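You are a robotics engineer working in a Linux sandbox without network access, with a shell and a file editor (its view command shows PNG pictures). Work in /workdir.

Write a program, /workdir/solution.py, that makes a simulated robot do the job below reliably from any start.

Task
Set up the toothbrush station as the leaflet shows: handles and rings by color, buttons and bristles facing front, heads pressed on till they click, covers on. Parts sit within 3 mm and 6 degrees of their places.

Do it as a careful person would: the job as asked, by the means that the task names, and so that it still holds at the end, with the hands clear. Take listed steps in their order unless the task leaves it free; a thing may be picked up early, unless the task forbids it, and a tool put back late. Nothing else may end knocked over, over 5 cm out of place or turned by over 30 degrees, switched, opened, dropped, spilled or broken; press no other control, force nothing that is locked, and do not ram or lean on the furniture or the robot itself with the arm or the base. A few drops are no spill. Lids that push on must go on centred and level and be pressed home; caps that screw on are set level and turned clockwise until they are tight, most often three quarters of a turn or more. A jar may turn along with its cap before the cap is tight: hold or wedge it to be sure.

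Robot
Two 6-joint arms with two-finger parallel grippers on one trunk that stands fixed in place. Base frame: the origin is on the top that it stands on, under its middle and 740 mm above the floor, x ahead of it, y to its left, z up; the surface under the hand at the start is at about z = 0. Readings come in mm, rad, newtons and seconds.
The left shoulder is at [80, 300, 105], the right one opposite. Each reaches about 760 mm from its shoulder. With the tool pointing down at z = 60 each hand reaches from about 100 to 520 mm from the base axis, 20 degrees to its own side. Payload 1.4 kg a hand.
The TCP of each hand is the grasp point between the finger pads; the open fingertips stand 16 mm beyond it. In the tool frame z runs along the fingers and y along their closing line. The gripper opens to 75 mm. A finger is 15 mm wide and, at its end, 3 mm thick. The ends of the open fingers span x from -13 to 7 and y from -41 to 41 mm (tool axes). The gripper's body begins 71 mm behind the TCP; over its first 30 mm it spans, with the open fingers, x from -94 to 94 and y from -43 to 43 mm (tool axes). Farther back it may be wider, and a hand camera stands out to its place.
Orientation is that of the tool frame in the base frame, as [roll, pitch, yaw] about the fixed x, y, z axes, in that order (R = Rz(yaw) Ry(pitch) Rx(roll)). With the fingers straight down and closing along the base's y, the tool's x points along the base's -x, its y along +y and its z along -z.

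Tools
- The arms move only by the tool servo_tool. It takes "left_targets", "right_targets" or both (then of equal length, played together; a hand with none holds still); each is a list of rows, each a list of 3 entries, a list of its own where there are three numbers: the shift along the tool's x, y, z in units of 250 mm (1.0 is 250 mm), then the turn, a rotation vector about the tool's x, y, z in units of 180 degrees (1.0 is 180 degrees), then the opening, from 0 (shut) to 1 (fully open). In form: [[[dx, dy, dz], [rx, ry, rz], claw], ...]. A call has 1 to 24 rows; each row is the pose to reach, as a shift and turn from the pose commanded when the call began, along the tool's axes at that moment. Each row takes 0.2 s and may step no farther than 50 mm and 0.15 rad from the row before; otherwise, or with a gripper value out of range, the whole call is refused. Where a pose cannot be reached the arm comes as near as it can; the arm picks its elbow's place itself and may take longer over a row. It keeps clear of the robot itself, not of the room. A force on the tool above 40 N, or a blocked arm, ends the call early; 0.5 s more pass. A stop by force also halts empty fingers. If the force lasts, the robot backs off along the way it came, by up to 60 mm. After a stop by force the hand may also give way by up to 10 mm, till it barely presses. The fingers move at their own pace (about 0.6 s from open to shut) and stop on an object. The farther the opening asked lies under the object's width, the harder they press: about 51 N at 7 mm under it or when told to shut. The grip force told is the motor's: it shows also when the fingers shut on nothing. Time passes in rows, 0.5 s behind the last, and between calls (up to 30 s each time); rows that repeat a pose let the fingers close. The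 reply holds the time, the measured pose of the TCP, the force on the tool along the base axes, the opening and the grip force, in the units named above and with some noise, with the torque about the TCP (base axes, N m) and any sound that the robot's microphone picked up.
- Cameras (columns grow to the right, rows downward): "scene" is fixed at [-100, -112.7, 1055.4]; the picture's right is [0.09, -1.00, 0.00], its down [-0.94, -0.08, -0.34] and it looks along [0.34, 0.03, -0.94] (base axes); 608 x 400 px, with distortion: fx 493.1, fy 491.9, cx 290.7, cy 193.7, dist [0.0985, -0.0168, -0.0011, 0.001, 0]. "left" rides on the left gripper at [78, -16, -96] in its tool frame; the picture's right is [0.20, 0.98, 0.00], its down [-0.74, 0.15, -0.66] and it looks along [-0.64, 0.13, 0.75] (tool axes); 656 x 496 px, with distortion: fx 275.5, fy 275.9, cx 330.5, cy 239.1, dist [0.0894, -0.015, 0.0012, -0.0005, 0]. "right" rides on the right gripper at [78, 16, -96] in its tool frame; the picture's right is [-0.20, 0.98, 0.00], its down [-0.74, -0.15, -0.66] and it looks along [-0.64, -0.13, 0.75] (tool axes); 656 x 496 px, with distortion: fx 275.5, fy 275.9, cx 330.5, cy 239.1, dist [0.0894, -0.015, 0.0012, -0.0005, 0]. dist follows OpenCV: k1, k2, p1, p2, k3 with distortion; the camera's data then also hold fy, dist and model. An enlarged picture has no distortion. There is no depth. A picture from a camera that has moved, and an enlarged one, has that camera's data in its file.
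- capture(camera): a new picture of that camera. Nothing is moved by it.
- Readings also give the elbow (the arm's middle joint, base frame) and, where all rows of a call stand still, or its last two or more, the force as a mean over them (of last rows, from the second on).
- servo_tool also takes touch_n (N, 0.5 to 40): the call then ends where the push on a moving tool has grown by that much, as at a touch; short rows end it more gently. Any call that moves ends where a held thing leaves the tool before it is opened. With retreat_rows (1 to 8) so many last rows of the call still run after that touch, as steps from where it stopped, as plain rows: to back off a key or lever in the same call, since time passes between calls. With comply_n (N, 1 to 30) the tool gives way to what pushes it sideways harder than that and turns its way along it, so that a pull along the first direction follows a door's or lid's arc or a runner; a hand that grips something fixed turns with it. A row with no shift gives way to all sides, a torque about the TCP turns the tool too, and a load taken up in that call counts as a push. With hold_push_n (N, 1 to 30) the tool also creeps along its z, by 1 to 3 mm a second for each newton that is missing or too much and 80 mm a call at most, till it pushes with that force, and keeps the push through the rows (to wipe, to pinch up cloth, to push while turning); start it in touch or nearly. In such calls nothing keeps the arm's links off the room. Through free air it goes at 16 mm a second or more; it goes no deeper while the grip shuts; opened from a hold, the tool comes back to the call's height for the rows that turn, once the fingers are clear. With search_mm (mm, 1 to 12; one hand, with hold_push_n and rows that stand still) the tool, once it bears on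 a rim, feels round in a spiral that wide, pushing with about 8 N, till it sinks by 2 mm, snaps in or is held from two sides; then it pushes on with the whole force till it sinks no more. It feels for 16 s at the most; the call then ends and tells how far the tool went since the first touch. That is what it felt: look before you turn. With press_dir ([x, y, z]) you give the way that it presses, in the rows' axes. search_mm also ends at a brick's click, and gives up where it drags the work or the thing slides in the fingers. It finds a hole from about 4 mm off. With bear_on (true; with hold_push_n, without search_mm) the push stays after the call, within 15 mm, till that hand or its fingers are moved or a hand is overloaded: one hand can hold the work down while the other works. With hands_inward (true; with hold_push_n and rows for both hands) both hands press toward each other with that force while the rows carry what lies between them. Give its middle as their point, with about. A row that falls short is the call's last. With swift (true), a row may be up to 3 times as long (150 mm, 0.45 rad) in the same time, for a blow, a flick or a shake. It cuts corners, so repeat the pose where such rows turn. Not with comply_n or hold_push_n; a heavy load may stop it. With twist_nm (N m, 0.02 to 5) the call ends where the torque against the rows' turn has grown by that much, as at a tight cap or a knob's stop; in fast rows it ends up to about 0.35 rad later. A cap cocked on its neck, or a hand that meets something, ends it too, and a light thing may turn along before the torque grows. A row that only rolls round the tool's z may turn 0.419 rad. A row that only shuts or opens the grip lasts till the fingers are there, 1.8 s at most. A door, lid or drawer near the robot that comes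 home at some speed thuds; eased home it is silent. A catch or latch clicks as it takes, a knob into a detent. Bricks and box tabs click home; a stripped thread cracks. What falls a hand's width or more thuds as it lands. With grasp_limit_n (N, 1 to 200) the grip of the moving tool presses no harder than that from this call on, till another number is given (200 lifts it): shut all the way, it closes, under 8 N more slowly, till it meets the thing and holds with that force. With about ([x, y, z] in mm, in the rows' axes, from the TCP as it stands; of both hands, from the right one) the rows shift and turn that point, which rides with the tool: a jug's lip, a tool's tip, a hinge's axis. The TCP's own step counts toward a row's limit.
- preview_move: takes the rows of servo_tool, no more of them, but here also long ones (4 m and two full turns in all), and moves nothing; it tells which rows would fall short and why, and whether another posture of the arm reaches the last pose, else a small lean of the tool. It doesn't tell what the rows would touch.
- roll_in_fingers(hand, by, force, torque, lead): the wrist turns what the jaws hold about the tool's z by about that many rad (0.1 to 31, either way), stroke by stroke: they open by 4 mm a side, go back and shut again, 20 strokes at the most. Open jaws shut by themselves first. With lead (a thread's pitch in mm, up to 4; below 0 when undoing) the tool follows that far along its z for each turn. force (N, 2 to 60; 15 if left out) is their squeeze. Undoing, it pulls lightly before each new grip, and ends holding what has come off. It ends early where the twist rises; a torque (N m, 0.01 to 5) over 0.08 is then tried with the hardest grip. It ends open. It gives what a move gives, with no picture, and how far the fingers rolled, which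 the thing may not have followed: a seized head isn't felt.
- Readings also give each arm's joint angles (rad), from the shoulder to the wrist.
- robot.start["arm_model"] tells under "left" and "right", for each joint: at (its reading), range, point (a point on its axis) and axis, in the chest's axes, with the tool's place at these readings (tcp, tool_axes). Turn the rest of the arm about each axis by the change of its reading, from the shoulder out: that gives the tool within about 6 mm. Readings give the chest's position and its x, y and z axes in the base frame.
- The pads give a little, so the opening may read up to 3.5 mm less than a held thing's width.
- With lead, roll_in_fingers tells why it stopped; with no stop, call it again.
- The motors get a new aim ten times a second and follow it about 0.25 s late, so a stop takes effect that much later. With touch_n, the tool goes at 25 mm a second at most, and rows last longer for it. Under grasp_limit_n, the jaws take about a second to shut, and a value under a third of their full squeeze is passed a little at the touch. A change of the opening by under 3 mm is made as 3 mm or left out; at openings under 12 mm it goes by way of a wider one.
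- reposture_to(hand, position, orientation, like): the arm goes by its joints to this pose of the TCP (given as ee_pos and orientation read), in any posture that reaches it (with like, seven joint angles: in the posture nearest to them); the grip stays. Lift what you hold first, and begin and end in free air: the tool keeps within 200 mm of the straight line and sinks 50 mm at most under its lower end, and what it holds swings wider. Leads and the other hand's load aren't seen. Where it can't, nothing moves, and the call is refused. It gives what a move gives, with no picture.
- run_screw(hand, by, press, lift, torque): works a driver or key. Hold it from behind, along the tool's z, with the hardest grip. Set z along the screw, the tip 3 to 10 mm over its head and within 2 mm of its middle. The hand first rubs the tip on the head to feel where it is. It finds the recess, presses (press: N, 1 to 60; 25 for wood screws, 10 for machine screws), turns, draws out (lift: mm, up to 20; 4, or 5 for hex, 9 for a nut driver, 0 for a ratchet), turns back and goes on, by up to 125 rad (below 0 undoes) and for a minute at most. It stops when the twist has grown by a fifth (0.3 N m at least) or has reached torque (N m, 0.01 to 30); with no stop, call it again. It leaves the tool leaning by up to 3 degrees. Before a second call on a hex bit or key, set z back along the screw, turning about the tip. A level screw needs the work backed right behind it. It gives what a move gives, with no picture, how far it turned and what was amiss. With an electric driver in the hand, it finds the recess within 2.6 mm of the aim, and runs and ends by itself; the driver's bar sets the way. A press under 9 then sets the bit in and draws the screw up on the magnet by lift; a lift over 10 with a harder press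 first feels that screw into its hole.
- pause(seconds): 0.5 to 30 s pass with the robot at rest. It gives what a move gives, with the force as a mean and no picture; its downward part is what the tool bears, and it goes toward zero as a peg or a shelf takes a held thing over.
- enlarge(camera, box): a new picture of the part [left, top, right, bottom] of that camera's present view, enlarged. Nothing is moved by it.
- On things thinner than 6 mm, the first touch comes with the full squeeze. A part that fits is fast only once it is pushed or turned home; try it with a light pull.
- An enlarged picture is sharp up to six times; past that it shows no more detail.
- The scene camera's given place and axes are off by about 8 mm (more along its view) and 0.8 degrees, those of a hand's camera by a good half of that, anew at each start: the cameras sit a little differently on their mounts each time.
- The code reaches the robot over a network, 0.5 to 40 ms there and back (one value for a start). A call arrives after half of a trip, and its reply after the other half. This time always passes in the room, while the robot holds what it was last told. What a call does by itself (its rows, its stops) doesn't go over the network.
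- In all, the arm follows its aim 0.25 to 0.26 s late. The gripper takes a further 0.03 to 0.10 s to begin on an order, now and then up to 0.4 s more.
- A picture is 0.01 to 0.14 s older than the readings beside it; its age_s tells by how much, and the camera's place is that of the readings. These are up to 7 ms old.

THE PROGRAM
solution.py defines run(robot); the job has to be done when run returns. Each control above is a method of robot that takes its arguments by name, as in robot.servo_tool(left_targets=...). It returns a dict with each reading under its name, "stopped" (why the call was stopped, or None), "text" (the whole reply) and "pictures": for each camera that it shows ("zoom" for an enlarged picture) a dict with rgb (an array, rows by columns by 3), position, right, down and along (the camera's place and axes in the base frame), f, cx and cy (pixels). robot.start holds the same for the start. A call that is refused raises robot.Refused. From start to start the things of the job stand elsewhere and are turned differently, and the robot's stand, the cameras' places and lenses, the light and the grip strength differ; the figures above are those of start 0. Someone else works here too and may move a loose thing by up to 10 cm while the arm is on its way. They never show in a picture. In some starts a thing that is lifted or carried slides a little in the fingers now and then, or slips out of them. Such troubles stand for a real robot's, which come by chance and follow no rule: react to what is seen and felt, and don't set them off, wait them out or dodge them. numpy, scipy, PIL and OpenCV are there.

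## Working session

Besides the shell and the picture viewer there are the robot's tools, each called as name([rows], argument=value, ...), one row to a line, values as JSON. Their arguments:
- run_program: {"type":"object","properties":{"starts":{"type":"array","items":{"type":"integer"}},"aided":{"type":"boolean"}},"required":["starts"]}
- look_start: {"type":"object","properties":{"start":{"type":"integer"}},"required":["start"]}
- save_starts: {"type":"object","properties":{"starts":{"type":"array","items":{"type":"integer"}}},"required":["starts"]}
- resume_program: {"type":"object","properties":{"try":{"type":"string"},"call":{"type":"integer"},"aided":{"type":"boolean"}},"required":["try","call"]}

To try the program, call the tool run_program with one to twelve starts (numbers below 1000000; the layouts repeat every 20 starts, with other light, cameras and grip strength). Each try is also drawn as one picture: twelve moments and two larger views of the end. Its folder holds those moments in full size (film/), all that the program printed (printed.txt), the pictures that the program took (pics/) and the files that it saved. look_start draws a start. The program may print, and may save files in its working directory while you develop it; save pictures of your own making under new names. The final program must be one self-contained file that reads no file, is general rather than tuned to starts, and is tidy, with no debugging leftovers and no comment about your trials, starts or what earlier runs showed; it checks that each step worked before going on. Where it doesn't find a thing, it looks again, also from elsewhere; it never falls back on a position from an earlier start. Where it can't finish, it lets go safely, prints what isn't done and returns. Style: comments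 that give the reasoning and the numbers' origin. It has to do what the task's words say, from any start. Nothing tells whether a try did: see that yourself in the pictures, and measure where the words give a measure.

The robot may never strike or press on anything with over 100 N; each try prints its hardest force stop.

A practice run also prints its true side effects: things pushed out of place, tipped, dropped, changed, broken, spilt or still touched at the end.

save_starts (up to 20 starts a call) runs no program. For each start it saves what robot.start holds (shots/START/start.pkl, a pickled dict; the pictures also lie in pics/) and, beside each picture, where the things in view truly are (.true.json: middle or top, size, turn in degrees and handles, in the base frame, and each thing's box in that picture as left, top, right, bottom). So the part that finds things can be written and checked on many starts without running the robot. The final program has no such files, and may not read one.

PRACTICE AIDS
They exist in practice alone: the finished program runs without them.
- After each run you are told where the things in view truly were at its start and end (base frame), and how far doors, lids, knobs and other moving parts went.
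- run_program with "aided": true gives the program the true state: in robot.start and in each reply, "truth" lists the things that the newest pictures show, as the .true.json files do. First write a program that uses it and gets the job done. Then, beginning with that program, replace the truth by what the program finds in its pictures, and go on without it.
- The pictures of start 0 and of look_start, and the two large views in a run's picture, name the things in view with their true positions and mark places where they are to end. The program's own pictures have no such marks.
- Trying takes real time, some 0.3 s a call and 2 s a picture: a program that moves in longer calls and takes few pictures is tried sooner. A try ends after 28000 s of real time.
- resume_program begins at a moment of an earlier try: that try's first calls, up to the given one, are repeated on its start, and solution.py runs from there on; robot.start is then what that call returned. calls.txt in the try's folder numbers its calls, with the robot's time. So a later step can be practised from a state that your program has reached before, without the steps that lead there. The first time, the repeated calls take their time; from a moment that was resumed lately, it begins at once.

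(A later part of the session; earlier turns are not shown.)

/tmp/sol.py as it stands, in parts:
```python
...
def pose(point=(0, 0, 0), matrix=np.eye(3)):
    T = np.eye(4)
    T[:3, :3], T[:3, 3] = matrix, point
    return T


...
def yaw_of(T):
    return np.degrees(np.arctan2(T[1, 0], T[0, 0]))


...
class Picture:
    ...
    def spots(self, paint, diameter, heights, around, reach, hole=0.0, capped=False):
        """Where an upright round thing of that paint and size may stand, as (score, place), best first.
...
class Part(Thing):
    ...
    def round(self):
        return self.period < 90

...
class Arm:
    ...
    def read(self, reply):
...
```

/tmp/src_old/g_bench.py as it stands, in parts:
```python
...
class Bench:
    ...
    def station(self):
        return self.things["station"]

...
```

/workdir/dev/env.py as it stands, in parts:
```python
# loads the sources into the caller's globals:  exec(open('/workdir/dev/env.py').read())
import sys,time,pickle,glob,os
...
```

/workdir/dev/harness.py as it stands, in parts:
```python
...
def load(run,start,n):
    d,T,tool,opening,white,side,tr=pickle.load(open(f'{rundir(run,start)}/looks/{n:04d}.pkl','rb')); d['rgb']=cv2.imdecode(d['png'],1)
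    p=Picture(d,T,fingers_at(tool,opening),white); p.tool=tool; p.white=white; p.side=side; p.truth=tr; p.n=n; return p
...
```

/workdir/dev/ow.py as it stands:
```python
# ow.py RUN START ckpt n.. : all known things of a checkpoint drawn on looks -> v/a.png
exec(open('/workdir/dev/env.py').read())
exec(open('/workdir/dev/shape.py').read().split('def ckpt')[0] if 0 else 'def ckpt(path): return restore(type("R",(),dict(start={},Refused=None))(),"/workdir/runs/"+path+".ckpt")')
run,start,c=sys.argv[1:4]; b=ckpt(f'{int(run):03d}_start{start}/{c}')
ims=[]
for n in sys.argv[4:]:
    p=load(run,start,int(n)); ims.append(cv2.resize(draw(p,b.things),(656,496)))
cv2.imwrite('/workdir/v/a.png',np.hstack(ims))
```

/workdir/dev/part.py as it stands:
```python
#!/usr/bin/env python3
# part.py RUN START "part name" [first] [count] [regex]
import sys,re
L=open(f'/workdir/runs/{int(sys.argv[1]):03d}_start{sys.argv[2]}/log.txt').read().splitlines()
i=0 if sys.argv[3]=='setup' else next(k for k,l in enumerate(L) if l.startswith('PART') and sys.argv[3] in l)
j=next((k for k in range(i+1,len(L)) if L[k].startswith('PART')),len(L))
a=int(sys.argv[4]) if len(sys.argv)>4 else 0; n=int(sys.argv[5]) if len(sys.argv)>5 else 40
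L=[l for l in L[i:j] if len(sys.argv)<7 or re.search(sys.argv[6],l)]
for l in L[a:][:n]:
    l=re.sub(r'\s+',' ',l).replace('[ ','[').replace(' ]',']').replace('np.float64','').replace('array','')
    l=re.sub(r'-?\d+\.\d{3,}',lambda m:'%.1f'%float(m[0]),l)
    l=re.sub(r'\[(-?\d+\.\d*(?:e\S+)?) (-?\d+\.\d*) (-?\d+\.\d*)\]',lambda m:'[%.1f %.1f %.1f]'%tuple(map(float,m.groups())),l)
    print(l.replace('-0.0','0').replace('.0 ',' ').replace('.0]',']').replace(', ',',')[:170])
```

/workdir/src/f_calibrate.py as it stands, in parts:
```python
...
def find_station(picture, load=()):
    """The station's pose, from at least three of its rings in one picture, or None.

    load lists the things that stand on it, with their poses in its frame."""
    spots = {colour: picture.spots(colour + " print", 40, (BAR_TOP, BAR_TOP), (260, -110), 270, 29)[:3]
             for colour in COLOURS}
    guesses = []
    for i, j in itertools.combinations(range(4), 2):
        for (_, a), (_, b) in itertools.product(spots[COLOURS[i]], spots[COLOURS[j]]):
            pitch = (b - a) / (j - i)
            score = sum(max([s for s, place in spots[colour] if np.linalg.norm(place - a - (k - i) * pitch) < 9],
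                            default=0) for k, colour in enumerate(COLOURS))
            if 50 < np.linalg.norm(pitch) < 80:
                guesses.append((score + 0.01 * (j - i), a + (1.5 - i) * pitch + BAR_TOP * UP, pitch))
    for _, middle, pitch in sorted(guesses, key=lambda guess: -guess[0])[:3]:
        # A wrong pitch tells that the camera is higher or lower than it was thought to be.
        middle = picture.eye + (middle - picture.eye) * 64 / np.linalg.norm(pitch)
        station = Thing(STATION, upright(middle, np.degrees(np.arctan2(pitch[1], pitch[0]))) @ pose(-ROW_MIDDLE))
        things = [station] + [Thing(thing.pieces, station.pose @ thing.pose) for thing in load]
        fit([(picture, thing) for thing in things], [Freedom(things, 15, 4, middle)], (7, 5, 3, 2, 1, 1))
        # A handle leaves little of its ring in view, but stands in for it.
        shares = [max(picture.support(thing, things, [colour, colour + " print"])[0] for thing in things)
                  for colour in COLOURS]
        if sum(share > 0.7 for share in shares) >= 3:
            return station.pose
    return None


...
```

View /workdir/v/a.png

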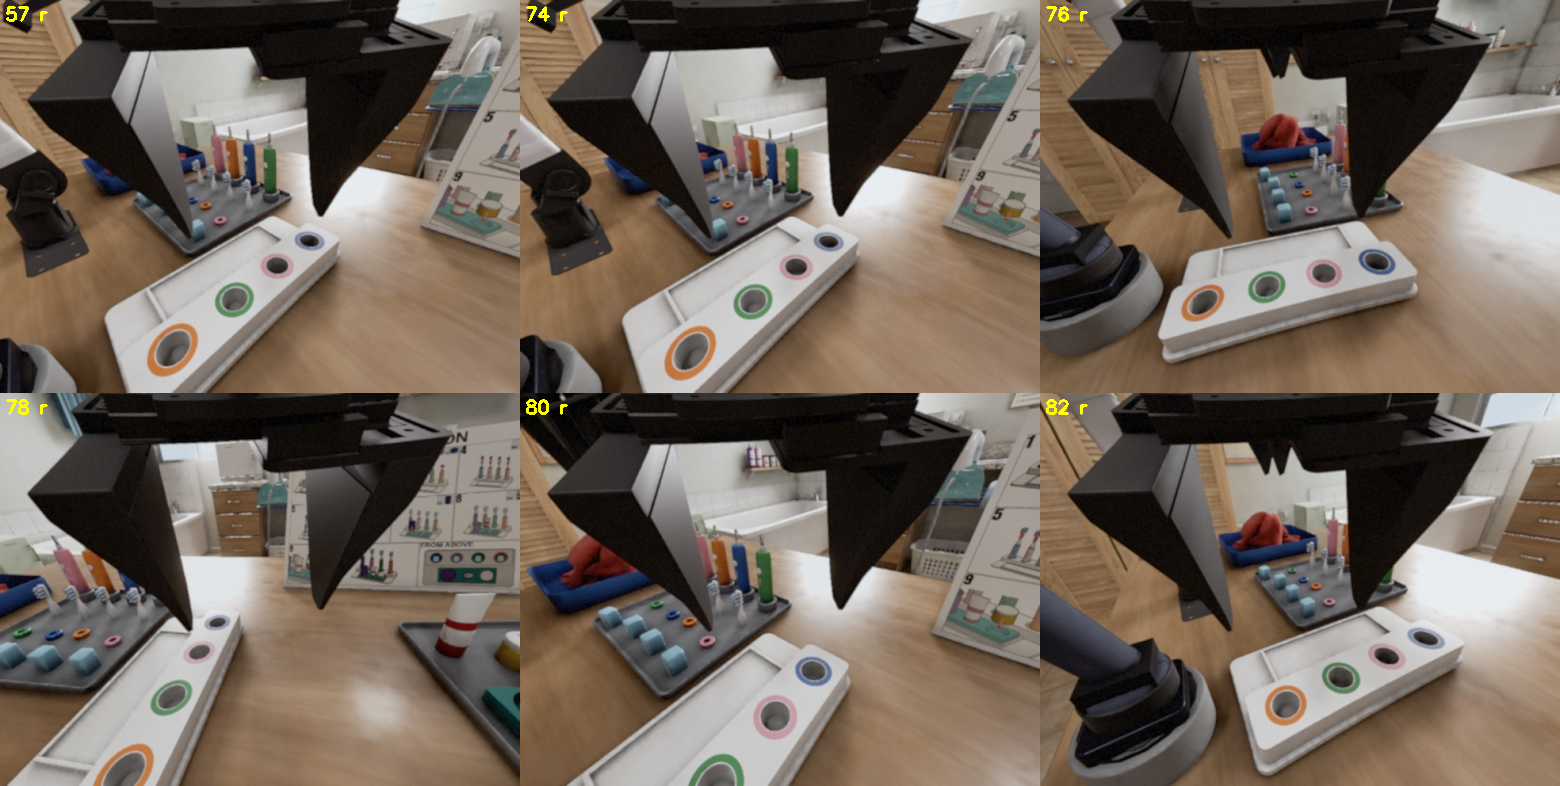

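```bash
cd /workdir; cat src/b_vision.py
```

```text
# ----------------------------------------------------------------------------------------------
# Seeing. A thing is a set of convex pieces, and its pose is found by laying their outlines on
# the edges in pictures.
# ----------------------------------------------------------------------------------------------
# Hue (middle, half width; degrees) and the range of saturation of each paint.
# Thin printed lines blur into their white ground, so their ranges are wider.
PAINTS = {
    "blue": (220, 16, 0.48, 1.1), "pink": (348, 22, 0.18, 0.68), "green": (122, 36, 0.30, 1.1),
    "orange": (20, 12, 0.68, 1.1), "sky": (196, 12, 0.13, 0.62), "tuft": (200, 14, 0.42, 1.1),
    "teal": (177, 16, 0.42, 1.1), "purple": (275, 26, 0.33, 1.1), "yellow": (41, 10, 0.62, 1.1),
    "red": (359, 12, 0.60, 1.1), "dull sky": (165, 48, 0.07, 0.62), "white": (0, 999, -1.0, 0.36),
    "button": (0, 999, -1.0, 0.30),
    "blue print": (222, 28, 0.17, 1.1), "pink print": (345, 28, 0.11, 1.1),
    "green print": (122, 48, 0.14, 1.1), "orange print": (22, 15, 0.36, 1.1),
}


def ramp(x, width):
    return np.clip(x / width + 0.5, 0, 1)


def likeness(rgb, paint, fade=1.0):
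    """How well colours (0 to 1, last axis r, g, b) match a paint, which may have faded, from 0 to 1."""
    if paint == "black":
        return ramp(0.25 - rgb.max(-1), 0.2)
    hsv = cv2.cvtColor(rgb.reshape(-1, 1, 3), cv2.COLOR_RGB2HSV).reshape(rgb.shape)
    hue, width, low, high = PAINTS[paint]
    return (ramp(width - np.abs(wrap(hsv[..., 0] - hue)), 8) * ramp(hsv[..., 1] - low * fade, 0.1)
            * ramp(high - hsv[..., 1], 0.1) * ramp(hsv[..., 2] - 0.06, 0.06))


class Piece:
    """A convex solid, or a flat patch seen from the side of its normal.

    The paint lies inside the outline, or outside it for a hole. Without paint it only hides."""

    def __init__(self, corners, paint=None, normal=None, hole=False):
        self.corners, self.paint, self.normal, self.hole = np.asarray(corners, float), paint, normal, hole
        self.planes = None
        if normal is None:
            self.planes = np.unique(ConvexHull(self.corners).equations.round(4), axis=0)
        self.middle = (self.corners.min(0) + self.corners.max(0)) / 2
        self.radius = np.linalg.norm(self.corners - self.middle, axis=1).max()
        self.width = np.median(np.ptp(self.corners, axis=0))

    def hides(self, eye, points):
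        """Which lines of sight from the eye to the points pass through the solid."""
        start = self.planes[:, :3] @ eye + self.planes[:, 3]
        slope = (points - eye) @ self.planes[:, :3].T
        cut = -start / np.where(np.abs(slope) < 1e-9, 1e-9, slope)
        enters = np.where(slope < 0, cut, 0).max(1)
        return enters < np.where(slope < 0, 1, cut).min(1, initial=1) - 0.002


def cube(middle, half):
    return middle + half * np.array(list(itertools.product((-1, 1), repeat=3)))


def circle(radius, height, at=(0, 0), count=48):
    angle = np.linspace(0, 2 * np.pi, count, endpoint=False)
    return np.c_[at[0] + radius * np.cos(angle), at[1] + radius * np.sin(angle), np.full(count, height)]


def lathe(*profile, at=(0, 0), count=48):
    """The corners of a round body with the given (height, diameter) pairs."""
    return np.vstack([circle(diameter / 2, height, at, count) for height, diameter in profile])


def slab(size, heights, radius=0.0, at=(0, 0)):
    """The corners of a box with rounded upright edges."""
    rim = circle(radius + 1e-3, 0, count=16) @ rot(UP * 1e-3).T
    rim[:, :2] += np.sign(rim[:, :2]) * (np.array(size) / 2 - radius) + at
    return np.vstack([rim + UP * height for height in heights])


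class Thing:
    def __init__(self, pieces, where):
        self.pieces, self.pose = pieces, where
        self.height = max(piece.corners[:, 2].max() for piece in pieces)

    def on_top(self, points):
        """Which points lie on its top face. Seen aslant, that mirrors the room and loses its paint."""
        return carry(inverse(self.pose), points)[:, 2] > self.height - 1


class Picture:
    def __init__(self, shot, camera, hand=(), white=1.0):
        """camera is the camera's true pose, hand lists the things that ride in front of it, and
        white is the colour in which it shows white."""
        self.pose, self.hand = camera, list(hand)
        self.levels = [np.asarray(shot["rgb"], np.float32) / np.float32(255 * white)]
        self.size = np.array(self.levels[0].shape[1::-1])
        self.focal = np.array([shot["f"], shot.get("fy", shot["f"])])
        self.middle, self.lens = np.array([shot["cx"], shot["cy"]]), shot.get("dist")
        self.maps = {}

    @property
    def eye(self):
        return self.pose[:3, 3]

    def pixels(self, local):
        """Projects points given in the camera's frame."""
        x, y = np.moveaxis(local[..., :2] / np.maximum(local[..., 2:], 1.0), -1, 0)
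        if self.lens is not None:
            k1, k2, p1, p2 = self.lens[:4]
            r2 = np.minimum(x * x + y * y, 3.0)  # past the picture's corners the polynomial folds back
            gain = 1 + k1 * r2 + k2 * r2 * r2
            x, y = (x * gain + 2 * p1 * x * y + p2 * (r2 + 2 * x * x),
                    y * gain + p1 * (r2 + 2 * y * y) + 2 * p2 * x * y)
        return np.stack([x, y], -1) * self.focal + self.middle

    def project(self, points):
        return self.pixels(carry(inverse(self.pose), points))

    def shows(self, pixels, margin=2):
        return ((pixels > margin) & (pixels < self.size - 1 - margin)).all(-1)

    def sample(self, pixels, stride=1.0):
        """Colours at the pixels, smoothed to suit samples that lie stride pixels apart."""
        level = int(np.clip(np.log2(max(stride, 1.0)) + 0.3, 0, 4))
        while len(self.levels) <= level:
            self.levels.append(cv2.pyrDown(self.levels[-1]))
        flat = (pixels / 2 ** level).astype(np.float32).reshape(len(pixels), -1, 2)
        colours = cv2.remap(self.levels[level], flat, None, cv2.INTER_LINEAR, borderMode=cv2.BORDER_REPLICATE)
        return colours.reshape(pixels.shape[:-1] + (3,))

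    def painted(self, pixels, paint):
        """The likeness to a paint at the pixels; NaN outside the picture."""
        if paint not in self.maps:
            self.maps[paint] = likeness(cv2.GaussianBlur(self.levels[0], (0, 0), 0.8), paint)
        u = np.clip(np.rint(pixels), 0, self.size - 1).astype(int)
        return np.where(self.shows(pixels, 0), self.maps[paint][u[..., 1], u[..., 0]], np.nan)

    def spots(self, paint, diameter, heights, around, reach, hole=0.0, capped=False):
        """Where an upright round thing of that paint and size may stand, as (score, place), best first.

        The paint has to fill the thing's outline, or its near wall if something else caps it, and to
        be missing just outside."""
        radius, pitch = diameter / 2, max(2.0, diameter / 14)
        steps = np.arange(-reach, reach + pitch, pitch)
        grid = np.stack(np.meshgrid(around[0] + steps, around[1] + steps, [0.0]), -1)[:, :, 0]
        away = unit((grid - self.eye) * [1, 1, 0])[..., None, :]
        levels = np.linspace(heights[0], heights[1], 7)[1:-1]
        inside = [[x * radius, y * radius * capped, z] for x, y in ((-0.6, -0.8), (0, -1), (0.6, -0.8)) for z in levels]
        outside = [[side * (radius + 3), 0, z] for side in (-1, 1) for z in levels]
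        outside += [[0, -radius - 4, heights[0]], [0, radius + 4, heights[1]]] * 2
        if hole:
            inside = circle((diameter + hole) / 4, heights[1], count=12)
            outside += [[0, 0, heights[1]]] * (4 if heights[0] == heights[1] else 0)
        means = []
        for probe in map(np.array, (inside, outside)):
            points = grid[..., None, :] + probe[:, :1] * np.cross(away, UP) + probe[:, 1:2] * away + probe[:, 2:] * UP
            values = self.painted(self.project(points), paint)
            means.append(np.nansum(values, -1) / np.maximum(np.isfinite(values).sum(-1), 0.7 * len(probe)))
        score = cv2.GaussianBlur(means[0] * (1 - means[1]) ** 2, (0, 0), 0.8)
        width = int(diameter / pitch) | 1
        peaks = np.argwhere((score == cv2.dilate(score, np.ones((width, width)))) & (score > 0.2))
        found = []
        for i, j in sorted(peaks, key=lambda peak: -score[tuple(peak)]):
            if all(np.linalg.norm(grid[i, j] - place) > radius for _, place in found):
                found.append((score[i, j], grid[i, j]))
        return found

    def patches(self, paint, height, around, reach):
        """The patches of a paint, laid on a level plane: (middle, yaw of the long side, length, width),
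        the largest first."""
        steps = np.arange(-reach, reach, 1.5)
        grid = np.stack(np.meshgrid(around[0] + steps, around[1] + steps, [height]), -1)[:, :, 0]
        mask = (np.nan_to_num(self.painted(self.project(grid), paint)) > 0.5).astype(np.uint8)
        mask = cv2.morphologyEx(mask, cv2.MORPH_OPEN, np.ones((2, 2), np.uint8))
        outlines = cv2.findContours(mask, cv2.RETR_EXTERNAL, cv2.CHAIN_APPROX_SIMPLE)[0]
        for outline in sorted(outlines, key=cv2.contourArea, reverse=True):
            middle, size, angle = cv2.minAreaRect(outline)
            yield (np.r_[around[:2] + 1.5 * np.array(middle) - reach, 0], angle + 90 * (size[0] < size[1]),
                   1.5 * max(size), 1.5 * min(size))

    def hidden(self, points, things, but=None):
        covered = np.zeros(len(points), bool)
        for thing in list(things) + self.hand:
            back = inverse(thing.pose)
            eye, local = carry(back, self.eye), carry(back, points)
            solids = [piece for piece in thing.pieces if piece.planes is not None and (thing, piece) != but]
            if solids and len(points):
                middles = np.array([piece.middle for piece in solids]) - eye
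                misses = (middles ** 2).sum(1) - (unit(local - eye) @ middles.T).max(0) ** 2
                for piece, miss in zip(solids, misses):
                    if miss < piece.radius ** 2:
                        covered |= piece.hides(eye, local)
        return covered

    def outline(self, thing, piece, others=()):
        """Visible points on a piece's outline (base frame), and its outward normals in the picture."""
        to_camera = inverse(self.pose) @ thing.pose
        local = carry(to_camera, piece.corners)
        averted = piece.normal is not None and (to_camera[:3, :3] @ piece.normal) @ unit(local[0]) > -0.12
        if averted or local[:, 2].min() < 10:
            return np.zeros((0, 3)), np.zeros((0, 2))
        ring = local[cv2.convexHull((1000 * local[:, :2] / local[:, 2:]).astype(np.float32),
                                    returnPoints=False)[:, 0]]
        ring = np.vstack([ring, ring[:1]])
        # Samples are spread by the length that the outline has across the line of sight.
        run = np.r_[0, np.cumsum(np.linalg.norm(np.diff(unit(ring), axis=0), axis=1))]
        count = int(np.clip(run[-1] * self.focal[0] / 3, 16, 600))
        spots = (np.arange(count) + 0.5) / count * run[-1]
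        here, ahead = (np.stack([np.interp(spots + extra, run, ring[:, i]) for i in range(3)], 1)
                       for extra in (0, 1e-4))
        pixels = self.pixels(here)
        along = unit(self.pixels(ahead) - pixels)
        points = carry(self.pose, here)
        keep = self.shows(pixels, 3)
        keep &= np.arange(count) % (keep.sum() // 130 + 1) == 0
        keep[keep] = ~self.hidden(points[keep], [thing] + [t for t in others if t is not thing], (thing, piece))
        return points[keep], np.c_[along[:, 1], -along[:, 0]][keep] * (-1 if piece.hole else 1)

    def edges(self, points, normals, paint, reach, glossy=0.0):
        """Searches reach mm to both sides of the points for the edge of the paint, or of a glossy face.

        Returns the edges' pixels and a weight from 0 (none found) to 1."""
        pixels = self.project(points)
        scale = self.focal[0] / np.median(carry(inverse(self.pose), points)[:, 2])
        stride = max(0.6, reach * scale / 12)
        steps = np.arange(-17, 18) * stride
        line = pixels[:, None] + steps[:, None] * normals[:, None]
        side = max(stride, 1.2) * np.c_[normals[:, 1], -normals[:, 0]][:, None]
        colours = sum(self.sample(line + k * side, stride) for k in (-1, 0, 1)) / 3
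        # Square roots keep a step in the shade as telling as one in the light.
        roots = np.sqrt(colours)
        change = roots[:, 2:] - roots[:, :-2]
        tint = change - change.mean(-1, keepdims=True)
        contrast = np.linalg.norm(change + 1.5 * tint, axis=-1)[:, 3:-3]
        match = likeness(colours, paint)
        inner, outer = np.maximum(match[:, :-8], match[:, 1:-7]), match[:, 8:]
        # A glossy rim is pale and a shaded one has no colour left: paint 2 mm farther in, or darkness, counts too.
        deep = likeness(self.sample(line[:, 4:-4] - 2 * scale * normals[:, None], stride), paint, 0.3)
        dark = ramp(0.1 - colours[:, 1:-7].max(-1), 0.06)
        inner = np.maximum(np.maximum(inner, 0.7 * deep), np.maximum(0.4 * dark, 0.5 * np.reshape(glossy, (-1, 1))))
        score = contrast * inner * (1 - (0.3 if paint in ("white", "black") else 0.7) * outer)
        score *= self.shows(line[:, 4:-4], 1) * np.exp(-0.5 * (steps[4:-4] / max(reach * scale, 2.0)) ** 2)
        peak = (contrast[:, 1:-1] >= contrast[:, :-2]) & (contrast[:, 1:-1] > contrast[:, 2:])
        best = (score[:, 1:-1] * peak).argmax(1)
        rows = np.arange(len(points))
        a, b, c = (contrast[rows, best + i] for i in range(3))
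        offset = steps[5:-5][best] + stride * np.clip(0.5 * (c - a) / (2 * b - a - c + 1e-9), -0.5, 0.5)
        weight = np.clip((score[:, 1:-1] * peak)[rows, best] / (0.02 * min(stride, 1.5)) - 0.7, 0, 1)
        return pixels + offset[:, None] * normals, weight

    def support(self, thing, others=(), paints=None, sheen=True):
        """The share of the thing's visible outline that lies on a fitting edge, and its sample count."""
        found = []
        for piece in thing.pieces:
            if piece.paint and (paints is None or piece.paint in paints):
                points, normals = self.outline(thing, piece, others)
                if len(points):
                    pixels, weight = self.edges(points, normals, piece.paint, 1.0, sheen * thing.on_top(points))
                    allowed = 1.0 + 0.3 * self.focal[0] / np.linalg.norm(points - self.eye, axis=1)
                    found += list(weight * (np.linalg.norm(pixels - self.project(points), axis=1) < allowed))
        return (float(np.mean(found)) if len(found) >= 10 else 0.0), len(found)


class Freedom:
    """Lets things or pictures move together in a fit, about a pivot, with these standard
    deviations along (mm) and round (degrees) the axes."""

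    def __init__(self, members, shift, turn, pivot=None, axes=np.eye(3)):
        self.members, self.axes = members if isinstance(members, list) else [members], axes
        self.spread = np.r_[np.ones(3) * shift, np.ones(3) * np.radians(turn)]
        self.pivot = np.array(self.members[0].pose[:3, 3] if pivot is None else pivot)
        self.moved = np.zeros(6)

    def move(self, step):
        pivot = self.pivot + self.axes @ step[:3]
        motion = pose(pivot, rot(self.axes @ step[3:])) @ pose(-self.pivot)
        for member in self.members:
            member.pose = motion @ member.pose
        self.pivot = pivot
        self.moved += step


def poses_of(movers):
    return [(mover, mover.pose) for mover in movers]


def put_back(poses):
    for mover, where in poses:
        mover.pose = where


def fit(sights, freedoms, reaches=(5, 3, 1.5, 0.8), others=()):
    """Moves the freedoms till the things of the (picture, thing) pairs lie on their edges.

    Each round searches a shorter reach (mm). Returns each freedom's remaining standard deviations."""
    things = list({id(t): t for t in [thing for _, thing in sights] + list(others)}.values())
    spread = np.concatenate([freedom.spread for freedom in freedoms])
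    size = len(spread)
    information = np.diag(spread ** -2)
    for reach in reaches:
        rows, misses, weights, swells = [], [], [], []
        for picture, thing in sights:
            for piece in thing.pieces:
                # A search that is wider than a piece would mistake it for its neighbours.
                usable = piece.paint and piece.width > 1.5 * reach
                points, normals = picture.outline(thing, piece, things) if usable else ((), ())
                if not len(points):
                    continue
                found, weight = picture.edges(points, normals, piece.paint, reach, thing.on_top(points))
                pixels = picture.project(points)
                slope = np.stack([((picture.project(points + 0.01 * axis) - pixels) * normals).sum(1) / 0.01
                                  for axis in np.eye(3)], 1)
                scale = np.linalg.norm(slope, axis=1)
                slope /= scale[:, None]
                row = np.zeros((len(points), size))
                for i, freedom in enumerate(freedoms):
                    sign = sum((m is thing) - (m is picture) for m in freedom.members)
                    row[:, 6 * i:6 * i + 6] = sign * np.c_[slope @ freedom.axes,
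                                                           np.cross(points - freedom.pivot, slope) @ freedom.axes]
                rows.append(row)
                misses.append(((found - pixels) * normals).sum(1) / scale)
                # Neighbouring samples err alike, so each counts as if it were a pixel and 0.25 mm off.
                weights.append(weight / (0.25 + 1.0 / scale) ** 2)
                swells.append(np.full(len(points), len(swells)))
        if not rows:
            continue
        # Blur and facets make each outline a little fatter or thinner: one more unknown per piece.
        A = np.hstack([np.vstack(rows), np.eye(len(swells))[np.concatenate(swells)]])
        miss, weight = np.concatenate(misses), np.concatenate(weights)
        prior = np.r_[spread, np.full(len(swells), 0.06)] ** -2
        moved = np.r_[np.concatenate([freedom.moved for freedom in freedoms]), np.zeros(len(swells))]
        step = np.zeros(len(prior))
        for tolerance in reach * np.array([0.8, 0.5, 0.3, 0.2, 0.2]):
            trust = weight / (1 + ((miss - A @ step) / tolerance) ** 2) ** 2
            information = A.T @ (A * trust[:, None]) + np.diag(prior)
            step = np.linalg.solve(information, A.T @ (trust * miss) - prior * moved)
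        for i, freedom in enumerate(freedoms):
            freedom.move(step[6 * i:6 * i + 6])
    return np.sqrt(np.diag(np.linalg.inv(information))[:size]).reshape(-1, 6) * np.repeat([1, 180 / np.pi], 3)
```

```bash
cd /workdir; cat > /tmp/t1.py <<'E'
exec(open('/workdir/dev/env.py').read())
import inspect
src=open('/workdir/src/f_calibrate.py').read()
src=src.replace("        if sum(share > 0.7","        print('   ',np.round(shares,2),station.pose[:3,3].round(),round(yaw_of(station.pose)))\n        if sum(share > 0.7").replace("    guesses = []","    print({c:[(round(s,2),p[:2].round().tolist()) for s,p in v] for c,v in spots.items()})\n    guesses = []")
exec(src)
for n in (3,5,57,59,74,76,78,80,82):
    p=load(33,21,n); print(n,p.white); find_station(p)
E
python3 /tmp/t1.py
```

```text
3 [1. 1. 1.]
{'blue': [(np.float64(0.67), [196.0, -20.0]), (np.float64(0.36), [404.0, 131.0]), (np.float64(0.28), [276.0, 157.0])], 'pink': [(np.float64(0.68), [259.0, -40.0]), (np.float64(0.34), [270.0, 123.0]), (np.float64(0.28), [259.0, 91.0])], 'green': [(np.float64(0.63), [321.0, -57.0]), (np.float64(0.54), [510.0, -186.0]), (np.float64(0.41), [513.0, -211.0])], 'orange': [(np.float64(0.42), [530.0, -226.0]), (np.float64(0.41), [193.0, -177.0]), (np.float64(0.36), [201.0, 3.0])]}
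    [0.83 0.73 0.66 0.68] [277. -87.   2.] -17
    [0.85 0.71 0.64 0.68] [277. -87.   2.] -17
    [0.83 0.73 0.66 0.71] [277. -87.   2.] -17
5 [1.05 1.   0.97]
{'blue': [(np.float64(0.45), [219.0, 97.0]), (np.float64(0.43), [201.0, -14.0]), (np.float64(0.32), [379.0, 140.0])], 'pink': [(np.float64(0.72), [261.0, -34.0]), (np.float64(0.31), [299.0, -343.0]), (np.float64(0.24), [264.0, 106.0])], 'green': [(np.float64(0.73), [324.0, -51.0]), (np.float64(0.38), [510.0, -174.0]), (np.float64(0.36), [530.0, 140.0])], 'orange': [(np.float64(0.72), [387.0, -71.0]), (np.float64(0.36), [473.0, 74.0]), (np.float64(0.34), [264.0, 160.0])]}
    [1.   0.58 0.62 0.74] [279. -79.   3.] -17
    [1.   0.58 0.62 0.76] [279. -79.   3.] -17
    [1.   0.58 0.62 0.72] [279. -79.   3.] -17
57 [1.05 1.   0.97]
{'blue': [(np.float64(0.57), [324.0, -60.0]), (np.float64(0.49), [410.0, 160.0]), (np.float64(0.36), [221.0, 77.0])], 'pink': [(np.float64(0.73), [261.0, -57.0]), (np.float64(0.26), [284.0, 137.0]), (np.float64(0.24), [273.0, 54.0])], 'green': [(np.float64(0.68), [196.0, -54.0]), (np.float64(0.41), [513.0, -206.0]), (np.float64(0.4), [513.0, -180.0])], 'orange': [(np.float64(0.65), [133.0, -51.0]), (np.float64(0.41), [167.0, -140.0]), (np.float64(0.38), [76.0, -43.0])]}
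    [0.58 0.61 0.9  0.88] [230. -19.  -0.] 177
    [0.58 0.61 0.91 0.88] [230. -19.  -0.] 177
    [0.58 0.61 0.9  0.88] [230. -19.  -0.] 177
59 [1.05 1.   0.97]
{'blue': [(np.float64(0.72), [324.0, -60.0]), (np.float64(0.25), [-10.0, 103.0]), (np.float64(0.24), [227.0, 129.0])], 'pink': [(np.float64(0.76), [261.0, -57.0]), (np.float64(0.25), [296.0, 134.0]), (np.float64(0.23), [287.0, 71.0])], 'green': [(np.float64(0.73), [196.0, -54.0]), (np.float64(0.29), [410.0, 94.0]), (np.float64(0.29), [433.0, 83.0])], 'orange': [(np.float64(0.7), [133.0, -51.0]), (np.float64(0.5), [13.0, -83.0]), (np.float64(0.4), [210.0, -157.0])]}
    [0.71 0.69 0.9  0.83] [230. -18.  -1.] 178
74 [1.05 1.   0.97]
{'blue': [(np.float64(0.56), [319.0, -60.0]), (np.float64(0.42), [410.0, 160.0]), (np.float64(0.29), [221.0, 80.0])], 'pink': [(np.float64(0.82), [256.0, -57.0]), (np.float64(0.24), [273.0, 54.0]), (np.float64(0.23), [284.0, 137.0])], 'green': [(np.float64(0.68), [190.0, -54.0]), (np.float64(0.4), [513.0, -180.0]), (np.float64(0.4), [513.0, -206.0])], 'orange': [(np.float64(0.67), [127.0, -54.0]), (np.float64(0.42), [73.0, -40.0]), (np.float64(0.4), [164.0, -140.0])]}
    [0.58 0.59 0.93 0.95] [224. -19.  -0.] 178
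    [0.58 0.59 0.9  0.93] [224. -19.  -0.] 178
    [0.58 0.59 0.91 0.93] [224. -19.  -0.] 178
76 [1.05 1.   0.97]
{'blue': [(np.float64(0.72), [321.0, -57.0]), (np.float64(0.26), [-10.0, 100.0]), (np.float64(0.23), [227.0, 129.0])], 'pink': [(np.float64(0.73), [256.0, -57.0]), (np.float64(0.25), [290.0, 51.0]), (np.float64(0.24), [299.0, 134.0])], 'green': [(np.float64(0.71), [190.0, -54.0]), (np.float64(0.28), [407.0, 94.0])], 'orange': [(np.float64(0.72), [127.0, -51.0]), (np.float64(0.47), [16.0, -83.0]), (np.float64(0.41), [213.0, -157.0])]}
    [0.69 0.69 0.87 0.83] [225. -17.  -0.] 178
    [0.69 0.69 0.87 0.84] [225. -18.  -0.] 178
    [0.69 0.69 0.85 0.84] [225. -17.  -0.] 178
78 [1.05 1.   0.97]
{'blue': [(np.float64(0.38), [416.0, 149.0]), (np.float64(0.31), [381.0, 149.0]), (np.float64(0.26), [227.0, 120.0])], 'pink': [(np.float64(0.68), [253.0, -60.0]), (np.float64(0.26), [304.0, -357.0]), (np.float64(0.26), [253.0, 77.0])], 'green': [(np.float64(0.7), [190.0, -57.0]), (np.float64(0.38), [521.0, -186.0]), (np.float64(0.32), [510.0, -157.0])], 'orange': [(np.float64(0.64), [127.0, -54.0]), (np.float64(0.43), [347.0, 20.0]), (np.float64(0.4), [127.0, -171.0])]}
    [0.6  0.7  0.9  0.95] [225. -18.  -3.] 178
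    [0.6  0.7  0.9  0.95] [225. -18.  -3.] 178
    [0.6  0.7  0.9  0.95] [225. -18.  -3.] 178
80 [1.05 1.   0.97]
{'blue': [(np.float64(0.72), [319.0, -60.0]), (np.float64(0.39), [401.0, 146.0]), (np.float64(0.26), [244.0, 114.0])], 'pink': [(np.float64(0.76), [256.0, -57.0]), (np.float64(0.24), [264.0, 71.0]), (np.float64(0.22), [530.0, -174.0])], 'green': [(np.float64(0.51), [193.0, -54.0]), (np.float64(0.45), [521.0, -183.0]), (np.float64(0.33), [484.0, -191.0])], 'orange': [(np.float64(0.38), [467.0, 160.0]), (np.float64(0.34), [236.0, -117.0]), (np.float64(0.33), [147.0, 26.0])]}
    [0.68 0.58 1.   0.  ] [224. -19.   0.] 178
    [0.68 0.58 1.   0.  ] [224. -19.   0.] 178
    [0.68 0.58 1.   0.  ] [224. -19.   0.] 178
82 [1.05 1.   0.97]
{'blue': [(np.float64(0.49), [319.0, -57.0]), (np.float64(0.35), [7.0, 60.0]), (np.float64(0.32), [-10.0, 29.0])], 'pink': [(np.float64(0.75), [256.0, -54.0]), (np.float64(0.28), [281.0, 140.0]), (np.float64(0.25), [276.0, 71.0])], 'green': [(np.float64(0.7), [190.0, -54.0]), (np.float64(0.37), [421.0, 80.0])], 'orange': [(np.float64(0.69), [127.0, -51.0]), (np.float64(0.45), [107.0, -117.0]), (np.float64(0.39), [67.0, -89.0])]}
    [0.62 0.63 0.78 0.88] [225. -17.  -0.] 178
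    [0.62 0.63 0.76 0.89] [225. -17.  -0.] 178
    [0.62 0.63 0.76 0.89] [225. -17.  -0.] 178
```

```bash
cd /workdir; python3 dev/part.py 33 30 "pink ring" 0 70
```

```text
PART pink ring
 plan 3.37 ((90.0),(30.0)) ((-89.6),(30.0))
 round 7 of 10 [-1.4 6.7 1.4] [-0.7 -0.1 0.2] [([2.66,0.63,0.07])] 1 343
 examine pink ring [289.4 129.3 4.5] -119.9 0.3 moved [2.5 0.9 0.5] [-0.1 -0.3 0.3] 0.97 False 344
 examine pink ring [289.1 129.1 4.5] -119.9 0.2 moved [-0.3 -0.3 -0.1] [0.1 0.1 0] 0.96 False 347
 gripped 20.6 [0.2 0.4 -0.1] ((-29.8),(29.8)) 39.5
 examine pink ring [289.8 127.4 48.7] -120.1 0.7 moved [0.5 0 0.1] [0.1 0 0] 0.97 False 353
 post ((2.0),([170.48,-135.96,223.53]),((45.4),(44.0)))
 round 6 of 7 [-1.2 0.2 -1.2] [-0.4 -0.3 0.2] [] 0 355
 watch [0.3 -0.2 0] 0.93 356
 round 0 of 6 [-1.4 6.2 3.3] [0.1 0 0] [([0.,0.,0.])] 0 358
 round 0 of 6 [6.2 -2.9 -14] [-0.3 -0.7 -0.1] [([0.,0.,0.])] 0 358
 round 0 of 6 [3.3 6.5 -12.7] [-0.6 -1.3 -1.1] [([0.,0.,0.])] 0 358
 round 0 of 6 [0.3 15.2 1.1] [0.1 -0.1 -0.1] [([0.,0.,0.])] 0 358
 round 0 of 6 [-13.8 -8.5 -8.1] [-0.5 1.6 0.7] [([0.,0.,0.])] 0 358
 round 0 of 6 [-8.7 -21.3 -14.6] [0 -0.3 0.3] [([0.,0.,0.])] 0 358
 round 0 of 6 [3.5 -5.8 5] [0.1 0.1 0.5] [([0.,0.,0.])] 0 358
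 examine pink ring [249.9 -39.5 172.8] -179.6 0.6 moved [0.1 -0.1 0] [-0.1 0 0] 0.98 False 359
 measure [0 -1 47.8] [0.3 0.5 0] moved [0.1 0 -0.2] [-1 1 -0.6] [0.6 0.4 -1.6] [0 0 0] [[1.0,0.23],[0.02,0.9]] 360
 measure [11.5 -3.8 54.1] [0 0.5 0] moved [0 0 -0.4] [-12.6 3.8 5.7] [1.1 1.1 -2] [0 0 0] [[1.0,0.56],[0.04,0.91]] 360
 measure [11.4 -3.8 54.1] [-0.4 1.4 -0.1] moved [0.6 -0.1 -2.2] [-11.5 2.2 4.8] [1.5 0.8 -1.8] [0.1 0 0] [[0.98,0.62],[0.04,0.9]] 360
 measure [-0.4 0.2 48.4] [0.3 0.4 0] moved [0 0 -0.1] [-0.7 -0.2 0] [0 0 0] [0 0 0] [[1],[0.02]] 360
 measure [8.7 -3.5 36.5] [0.4 0.4 0] moved [0.1 0 -0.1] [-10 3 -11.8] [0 0 0] [0 0 0] [[1],[0.04]] 360
 post ((2.0),([170.8 ,-136.21,223.45]),((45.7),(44.0)))
 round 5 of 6 [-1.9 0.4 -1.6] [-0.2 -0.2 0.4] [] 0 366
 watch [0.6 0.1 0.1] 0.97 367
 round 0 of 6 [-1.6 4.9 1] [-0.1 -0.6 -0.5] [([0.,0.,0.])] 0 369
 round 0 of 6 [5.4 -2.7 -9] [-0.2 -1 0.2] [([0.,0.,0.])] 0 369
 round 0 of 6 [3.3 8 -9.8] [-0.4 -1.4 -1] [([0.,0.,0.])] 0 369
 round 0 of 6 [-2.7 8.9 2.9] [-0.2 -0.6 -0.6] [([0.,0.,0.])] 0 369
 round 0 of 6 [-17.2 -7.7 -5] [-0.7 2 0.7] [([0.,0.,0.])] 0 369
 round 1 of 6 [-8.8 -21.2 -7.2] [0.3 -0.7 0.2] [([0.,0.,0.])] 0 369
 round 0 of 6 [4.1 -5 6.3] [-0.1 0.4 0.6] [([0.,0.,0.])] 0 369
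 examine pink ring [249.6 -42.4 167.6] -179.4 0.7 moved [0.1 -0.2 -0.1] [-0.2 -0.1 0] 0.97 False 370
 measure [-1.2 2.4 45.1] [0.4 0.2 -0.2] moved [0.1 -0.1 -0.3] [0 0.4 1.8] [0.9 1 0.2] [0 0 0] [[1.0,0.2],[0.0,0.95]] 371
 measure [15.3 12.2 50.9] [0.2 0.5 -0.2] moved [0 0.1 -0.4] [-15.7 -8.8 7.8] [1.4 1.5 0.2] [0 0 0] [[1.0,0.44],[0.06,0.96]] 371
 measure [1.9 -0.5 46.6] [0.1 0.9 -0.1] moved [0.1 0.3 -1.3] [-2.8 2.6 2.9] [1.3 1.1 0.1] [0 0 0] [[1.0,0.34],[0.0,0.96]] 371
 measure [-0.6 3.2 43.2] [0.4 0.3 -0.2] moved [0 0 -0.1] [-0.4 -0.1 0] [0 0 0] [0 0 0] [[1],[0.01]] 371
 measure [9.5 -2.8 32.8] [0.5 0.4 -0.2] moved [0 0 -0.1] [-10.3 5.4 -10.4] [0 0 0] [0 0 0] [[1],[0.03]] 371
 post ((2.0),([172.46,-135.06,248.18]),((46.0),(56.0)))
 round 2 of 4 [-5.5 -2.6 2] [-0.1 0.5 0.7] [] 0 380
 watch [3.1 3.9 -2.9] 0.93 381
 round 0 of 6 [-0.4 4.7 3.9] [0 -0.1 -0.2] [([0.,0.,0.])] 0 383
 round 0 of 6 [6.2 -2.3 -10.9] [-0.3 -0.9 -0.1] [([0.,0.,0.])] 0 383
 round 0 of 6 [2.5 6.3 -9.4] [-0.5 -1.2 -0.8] [([0.,0.,0.])] 0 383
 round 0 of 6 [0.7 15.9 5.1] [0.2 -0.1 -0.2] [([0.,0.,0.])] 0 383
 round 0 of 6 [-13.8 -8.3 -8.4] [-0.5 2 1.3] [([0.,0.,0.])] 0 383
 round 0 of 6 [-13.2 -14.8 -3.6] [0.3 -1.3 -0.9] [([0.,0.,0.])] 0 383
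 round 0 of 6 [4 -5.5 1.4] [-0.1 -0.3 0.1] [([0.,0.,0.])] 0 383
 examine pink ring [250.3 -40.6 167.7] -178.9 0.9 moved [0 0.1 0] [-0.1 -0.2 0] 0.97 False 384
 measure [-1.5 2.8 42.6] [0.3 -0.2 0] moved [-0.1 0 0.1] [0.1 -0.5 -0.6] [0.6 0.9 -0.8] [0 0 0] [[0.99,0.07],[0.01,0.93]] 385
 measure [10.8 -3.7 48.2] [0.3 -0.2 0] moved [0.2 0.1 -0.2] [-12 5.4 4.9] [1.2 1.2 -1.1] [0 0 0] [[0.99,0.58],[0.04,0.94]] 385
 measure [11 -3.4 48.4] [0 -0.5 -0.9] moved [-2.9 0.9 -4.5] [-11.1 3.8 4.4] [1.6 1 -1.1] [0.1 0 0] [[0.94,0.63],[0.04,0.94]] 385
 measure [-1.4 2.1 43.2] [0.3 -0.2 0.1] moved [0 0 0] [-0.1 0 -0.1] [0 0 0] [0 0 0] [[0.99],[0.01]] 385
 measure [9 3.8 42.3] [0.2 0 0.1] moved [0 0 0] [-9.8 -1.7 -0.9] [0 0 0] [0 0 0] [[0.99],[0.04]] 385
 TROUBLE the place of the pink ring can't be made out 389
 round 6 of 6 [-3.4 5.2 1] [-0.4 -0.1 0] [] 0.5 391
 examine pink ring [321.6 208.8 51.2] -119.6 1.4 moved [1.2 -0.3 -0.6] [0.2 -0.6 0] 0.93 False 392
 plan 3.34 ((90.0),(30.0)) ((-88.9),(30.3))
 round 6 of 6 [-2.7 5.3 1.2] [-0.5 -0.1 0.1] [] 0.4 402
 examine pink ring [327.6 200.7 4] -121.2 0.1 moved [0.2 0 0.1] [0 -0.1 -1.3] 0.95 False 403
 examine pink ring [328.3 201.1 4.1] -121.6 0.3 moved [0.7 0.3 0.1] [0.2 0 -0.4] 0.97 False 406
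 gripped 20.4 [-1.3 0.3 -0.7] ((-31.5),(30.5)) 35.5
 examine pink ring [326.9 201.8 46.3] -121.8 0.5 moved [0.1 0.2 0.1] [0.2 0.2 0] 0.9 False 412
 post ((2.0),([172.46,-136.12,223.31]),((46.1),(44.0)))
 round 5 of 7 [-2.4 0.2 -1.2] [-0.1 -0.1 0.4] [] 0 414
 watch [1.4 -0.2 0.3] 0.95 415
 round 0 of 6 [-2.1 5.2 0.1] [-0.1 -0.4 -0.4] [([0.,0.,0.])] 0 417
 round 0 of 6 [4.5 -1.9 -9.2] [-0.1 -0.7 0] [([0.,0.,0.])] 0 417
 round 0 of 6 [2.4 7.6 -9.8] [-0.3 -0.9 -1] [([0.,0.,0.])] 0 417
```

```bash
cd /workdir; ls runs/033_start30/*.ckpt | head -30; grep -n "CHECKPOINT\|PART" runs/033_start30/log.txt | cut -c1-50 | head -20; python3 dev/ow.py 33 30 p5 358 355
```

```text
runs/033_start30/p0.ckpt
runs/033_start30/p1.ckpt
runs/033_start30/p2.ckpt
runs/033_start30/p3.ckpt
runs/033_start30/p4.ckpt
runs/033_start30/p5f.ckpt
runs/033_start30/p6f.ckpt
runs/033_start30/p7.ckpt
runs/033_start30/setup.ckpt
48:CHECKPOINT setup call 93 clock None {'servo_too
49:PART blue handle
76:CHECKPOINT p0 call 148 clock None {'servo_tool'
77:PART pink handle
100:CHECKPOINT p1 call 191 clock None {'servo_tool
101:PART green handle
136:CHECKPOINT p2 call 238 clock None {'servo_tool
137:PART orange handle
163:CHECKPOINT p3 call 278 clock None {'servo_tool
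164:PART blue ring
196:CHECKPOINT p4 call 341 clock None {'servo_tool
197:PART pink ring
425:CHECKPOINT p5f call 565 clock None {'servo_too
426:PART green ring
657:CHECKPOINT p6f call 791 clock None {'servo_too
658:PART orange ring
706:CHECKPOINT p7 call 872 clock None {'servo_tool
707:PART pink ring
928:CHECKPOINT p5f call 1076 clock None {'servo_to
929:PART green ringTraceback (most recent call last):
  File "/workdir/dev/ow.py", line 4, in <module>
    run,start,c=sys.argv[1:4]; b=ckpt(f'{int(run):03d}_start{start}/{c}')
                                 ~~~~^^^^^^^^^^^^^^^^^^^^^^^^^^^^^^^^^^^^
  File "<string>", line 1, in ckpt
  File "<string>", line 29, in restore
FileNotFoundError: [Errno 2] No such file or directory: '/workdir/runs/033_start30/p5.ckpt'
```

```bash
cd /workdir; python3 dev/ow.py 33 30 p4 358 360; python3 dev/part.py 33 30 setup 0 60 | cut -c1-130 | grep -v drag; python3 dev/part.py 33 30 "blue ring" 0 40 "round|measure|watch"
```

```text
 round 0 of 0 [0 0 0] [0 0 0] [] 0 21
 scan blue handle [410. 182.] 0.85 (([415.46,182. ,3.54]),-89) 22
 scan pink handle [416. 300.] 0.76 (([413.7 ,301.24,3.68]),-89) 23
 scan green handle [412. 122.] 0.84 (([416. ,122.06,2.56]),-90) 24
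 scan orange handle [410. 240.] 0.75 (([415.46,241.37,3.71]),-89) 25
station [298.1 -101.4 0] 154.1 goal [215 -1.1 0]
station [270 -106.7 0] 152.6 goal [215 -1.1 0]
gripped 55.9 [268 -106.4 -1] [270 -106.7 0] 18
station [215.6 -1.5 0] -179 goal [215 -1.1 0]
 round 0 of 0 [0 0 0] [0 0 0] [] 0 51
 scan tumbler [313.36 -492.] 1.14 (([324.81,-503.39,5.08]),-134) 52
 scan toothpaste [325. -368.] 0.91 (([325.1 ,-368.6 ,0.86]),-89) 53
 scan floss [326.1 -434.3] 0.95 (([324.86,-434.27,3.42]),-118) 54
 round 1 of 1 [-1.4 0.9 1.5] [0.2 -0.1 0] [] 0.1 56
 round 3 of 3 [0.8 2.1 0.4] [0.2 -0.2 0] [] 0.2 58
 scan drip insert [239.49 -437.44] 0.97 (([238.02,-436.93,4.43]),97) 59
 round 0 of 0 [0 0 0] [0 0 0] [] 0 69
 scan blue handle [412. 178.] 0.91 (([415.3 ,178.82,2.3]),-90) 70
 scan pink handle [412. 296.] 0.79 (([415.1 ,298.51,3.41]),-89) 71
 scan green handle [412. 120.] 0.95 (([414.84,119.52,1.9]),-90) 72
 scan orange handle [412. 236.] 0.86 (([414.62,238.4 ,2.35]),-90) 73
 round 3 of 3 [-1 3.2 1.9] [-0.4 -0.1 0.1] [] 0.5 75
 scan blue ring [292.97 238.96] 0.95 (([294.94,239.17,4.02]),-80) 76
 scan pink ring [282.97 130.96] 0.99 (([285.47,129.09,4.42]),-120) 77
 scan green ring [292.97 296.96] 0.97 (([295.03,299.56,4.26]),-57) 78
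 scan orange ring [290.97 178.96] 0.99 (([294.55,178.98,4.65]),-104) 79
 scan cover of the blue brush [236.97 238.96] 1 (([238.03,239.01,5.15]),-89) 80
 scan cover of the pink brush [238.97 176.96] 1 (([238.38,178.38,4.22]),-89) 81
 scan cover of the green brush [236.97 298.96] 1 (([238.11,299.45,5.57]),-88) 82
 scan cover of the orange brush [236.97 118.96] 0.99 (([238.45,118.01,4.28]),-89) 83
 scan head of the blue brush [352.4 116.42] 0.92 (([354.01,119.16,3.36]),-91) 84
 scan head of the pink brush [354.89 178.01] 0.92 (([354.28,178.94,3.55]),-90) 85
 scan head of the green brush [356.91 239.79] 0.9 (([355.02,239.06,3.2]),-90) 86
 scan head of the orange brush [217.16 279.25] 0.24 (([213.76,281.68,4.21]),-41) 87
 scan head of the orange brush [216.55 184.76] 0.31 (([216.96,182.55,5.57]),-156) 88
 scan head of the orange brush [216.66 232.85] 0.23 (([220.06,235.63,4.21]),-23) 89
 scan head of the orange brush [231.45 282.95] 0.29 (([233.2 ,282.28,2.03]),-90) 90
 round 8 of 8 [-1.5 4.4 0.4] [-0.3 -0.3 -0.1] [] 0.9 92
 scan head of the orange brush [351.42 302.97] 0.89 (([353.41,299.82,3.53]),-90) 93
CHECKPOINT setup call 93 clock None {'servo_tool': (42,165),'capture': (23,52),'enlarge': (28,50)} cpu 42
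 round 9 of 9 [-2.7 4.9 1.8] [-0.7 -0.4 -0.1] [] 1.1 280
 round 4 of 7 [-1.7 -0.9 -0.6] [-0.3 -0.2 -0.1] [] 0 292
 watch [-0.3 -0.1 0.1] 0.98 293
 round 0 of 3 [-7.4 -3.4 9.3] [0 0.1 -0.1] [] 0 296
 round 0 of 3 [-0.4 3 7.5] [0 0 0] [] 0 296
 round 0 of 3 [-0.3 2.7 1.1] [0 0 0] [] 0 296
 round 0 of 3 [-19.6 6.2 -22.6] [0.1 -0.2 -0.1] [] 0 296
 round 3 of 3 [-25.3 -4.8 0.6] [-0.2 0.1 -0.8] [] 0 296
 measure [25.1 4.7 49.5] [0.1 0.2 -0.5] moved [0 0 -0.1] [0 -0.2 -0.4] [1.7 1.1 1.4] [0 0 0] [[1.0,0.98],[0.92,0.96]] 298
 measure [-1.1 -0.8 30.4] [0 0.3 0.2] moved [-0.1 0 0.1] [0.6 0.9 -0.1] [0.4 0 1] [0 0 0] [[0.99,0.91],[0.84,0.98]] 304
 measure [0.6 -0.1 10.2] [-0.3 -0.3 -0.3] moved [0 0 0] [-0.3 -0.2 0] [0.5 0 1.3] [0 0 -0.1] [[0.96,0.82],[0.91,0.94]] 311
 measure [0.2 -0.1 10.6] [-0.1 0 -1] moved [0 0 0] [-0.2 0 -0.2] [0.3 0 0.6] [0 0 0] [[0.94,0.86],[0.9,0.92]] 316
 measure [0.2 0.1 7.2] [-0.5 -0.4 -1] moved [0 0 0] [0.2 0 0.1] [0.2 0 0.3] [0 0 0] [[0.89,0.84],[0.92,0.94]] 319
 measure [0.4 -0.3 13.2] [0.2 0.1 -1] moved [0 0 0] [0 0 0.2] [0.2 0.1 0.5] [0 0 0] [[0.91,0.9],[0.92,0.94]] 324
 measure [0.2 -0.1 10.2] [0 -0.2 -1.1] moved [0 0 0] [0 0.1 -0.3] [0.3 0.1 0.5] [0 0 0] [[0.96,0.85],[0.93,0.92]] 329
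 measure [-0.4 -0.5 0] [0.1 0.4 0.6] moved [0 0 0.1] [-0.4 -0.3 -0.1] [0.3 0.2 0.3] [0 0 0] [[0.82,0.72],[0.93,0.89]] 335
 measure [-0.6 -0.4 -0.3] [0.3 0.2 0.7] moved [0.2 0.3 -0.3] [0.1 -0.7 0.6] [0.6 0.6 0.2] [0 0 0] [[0.83,0.73],[0.89,0.96]] 340
```

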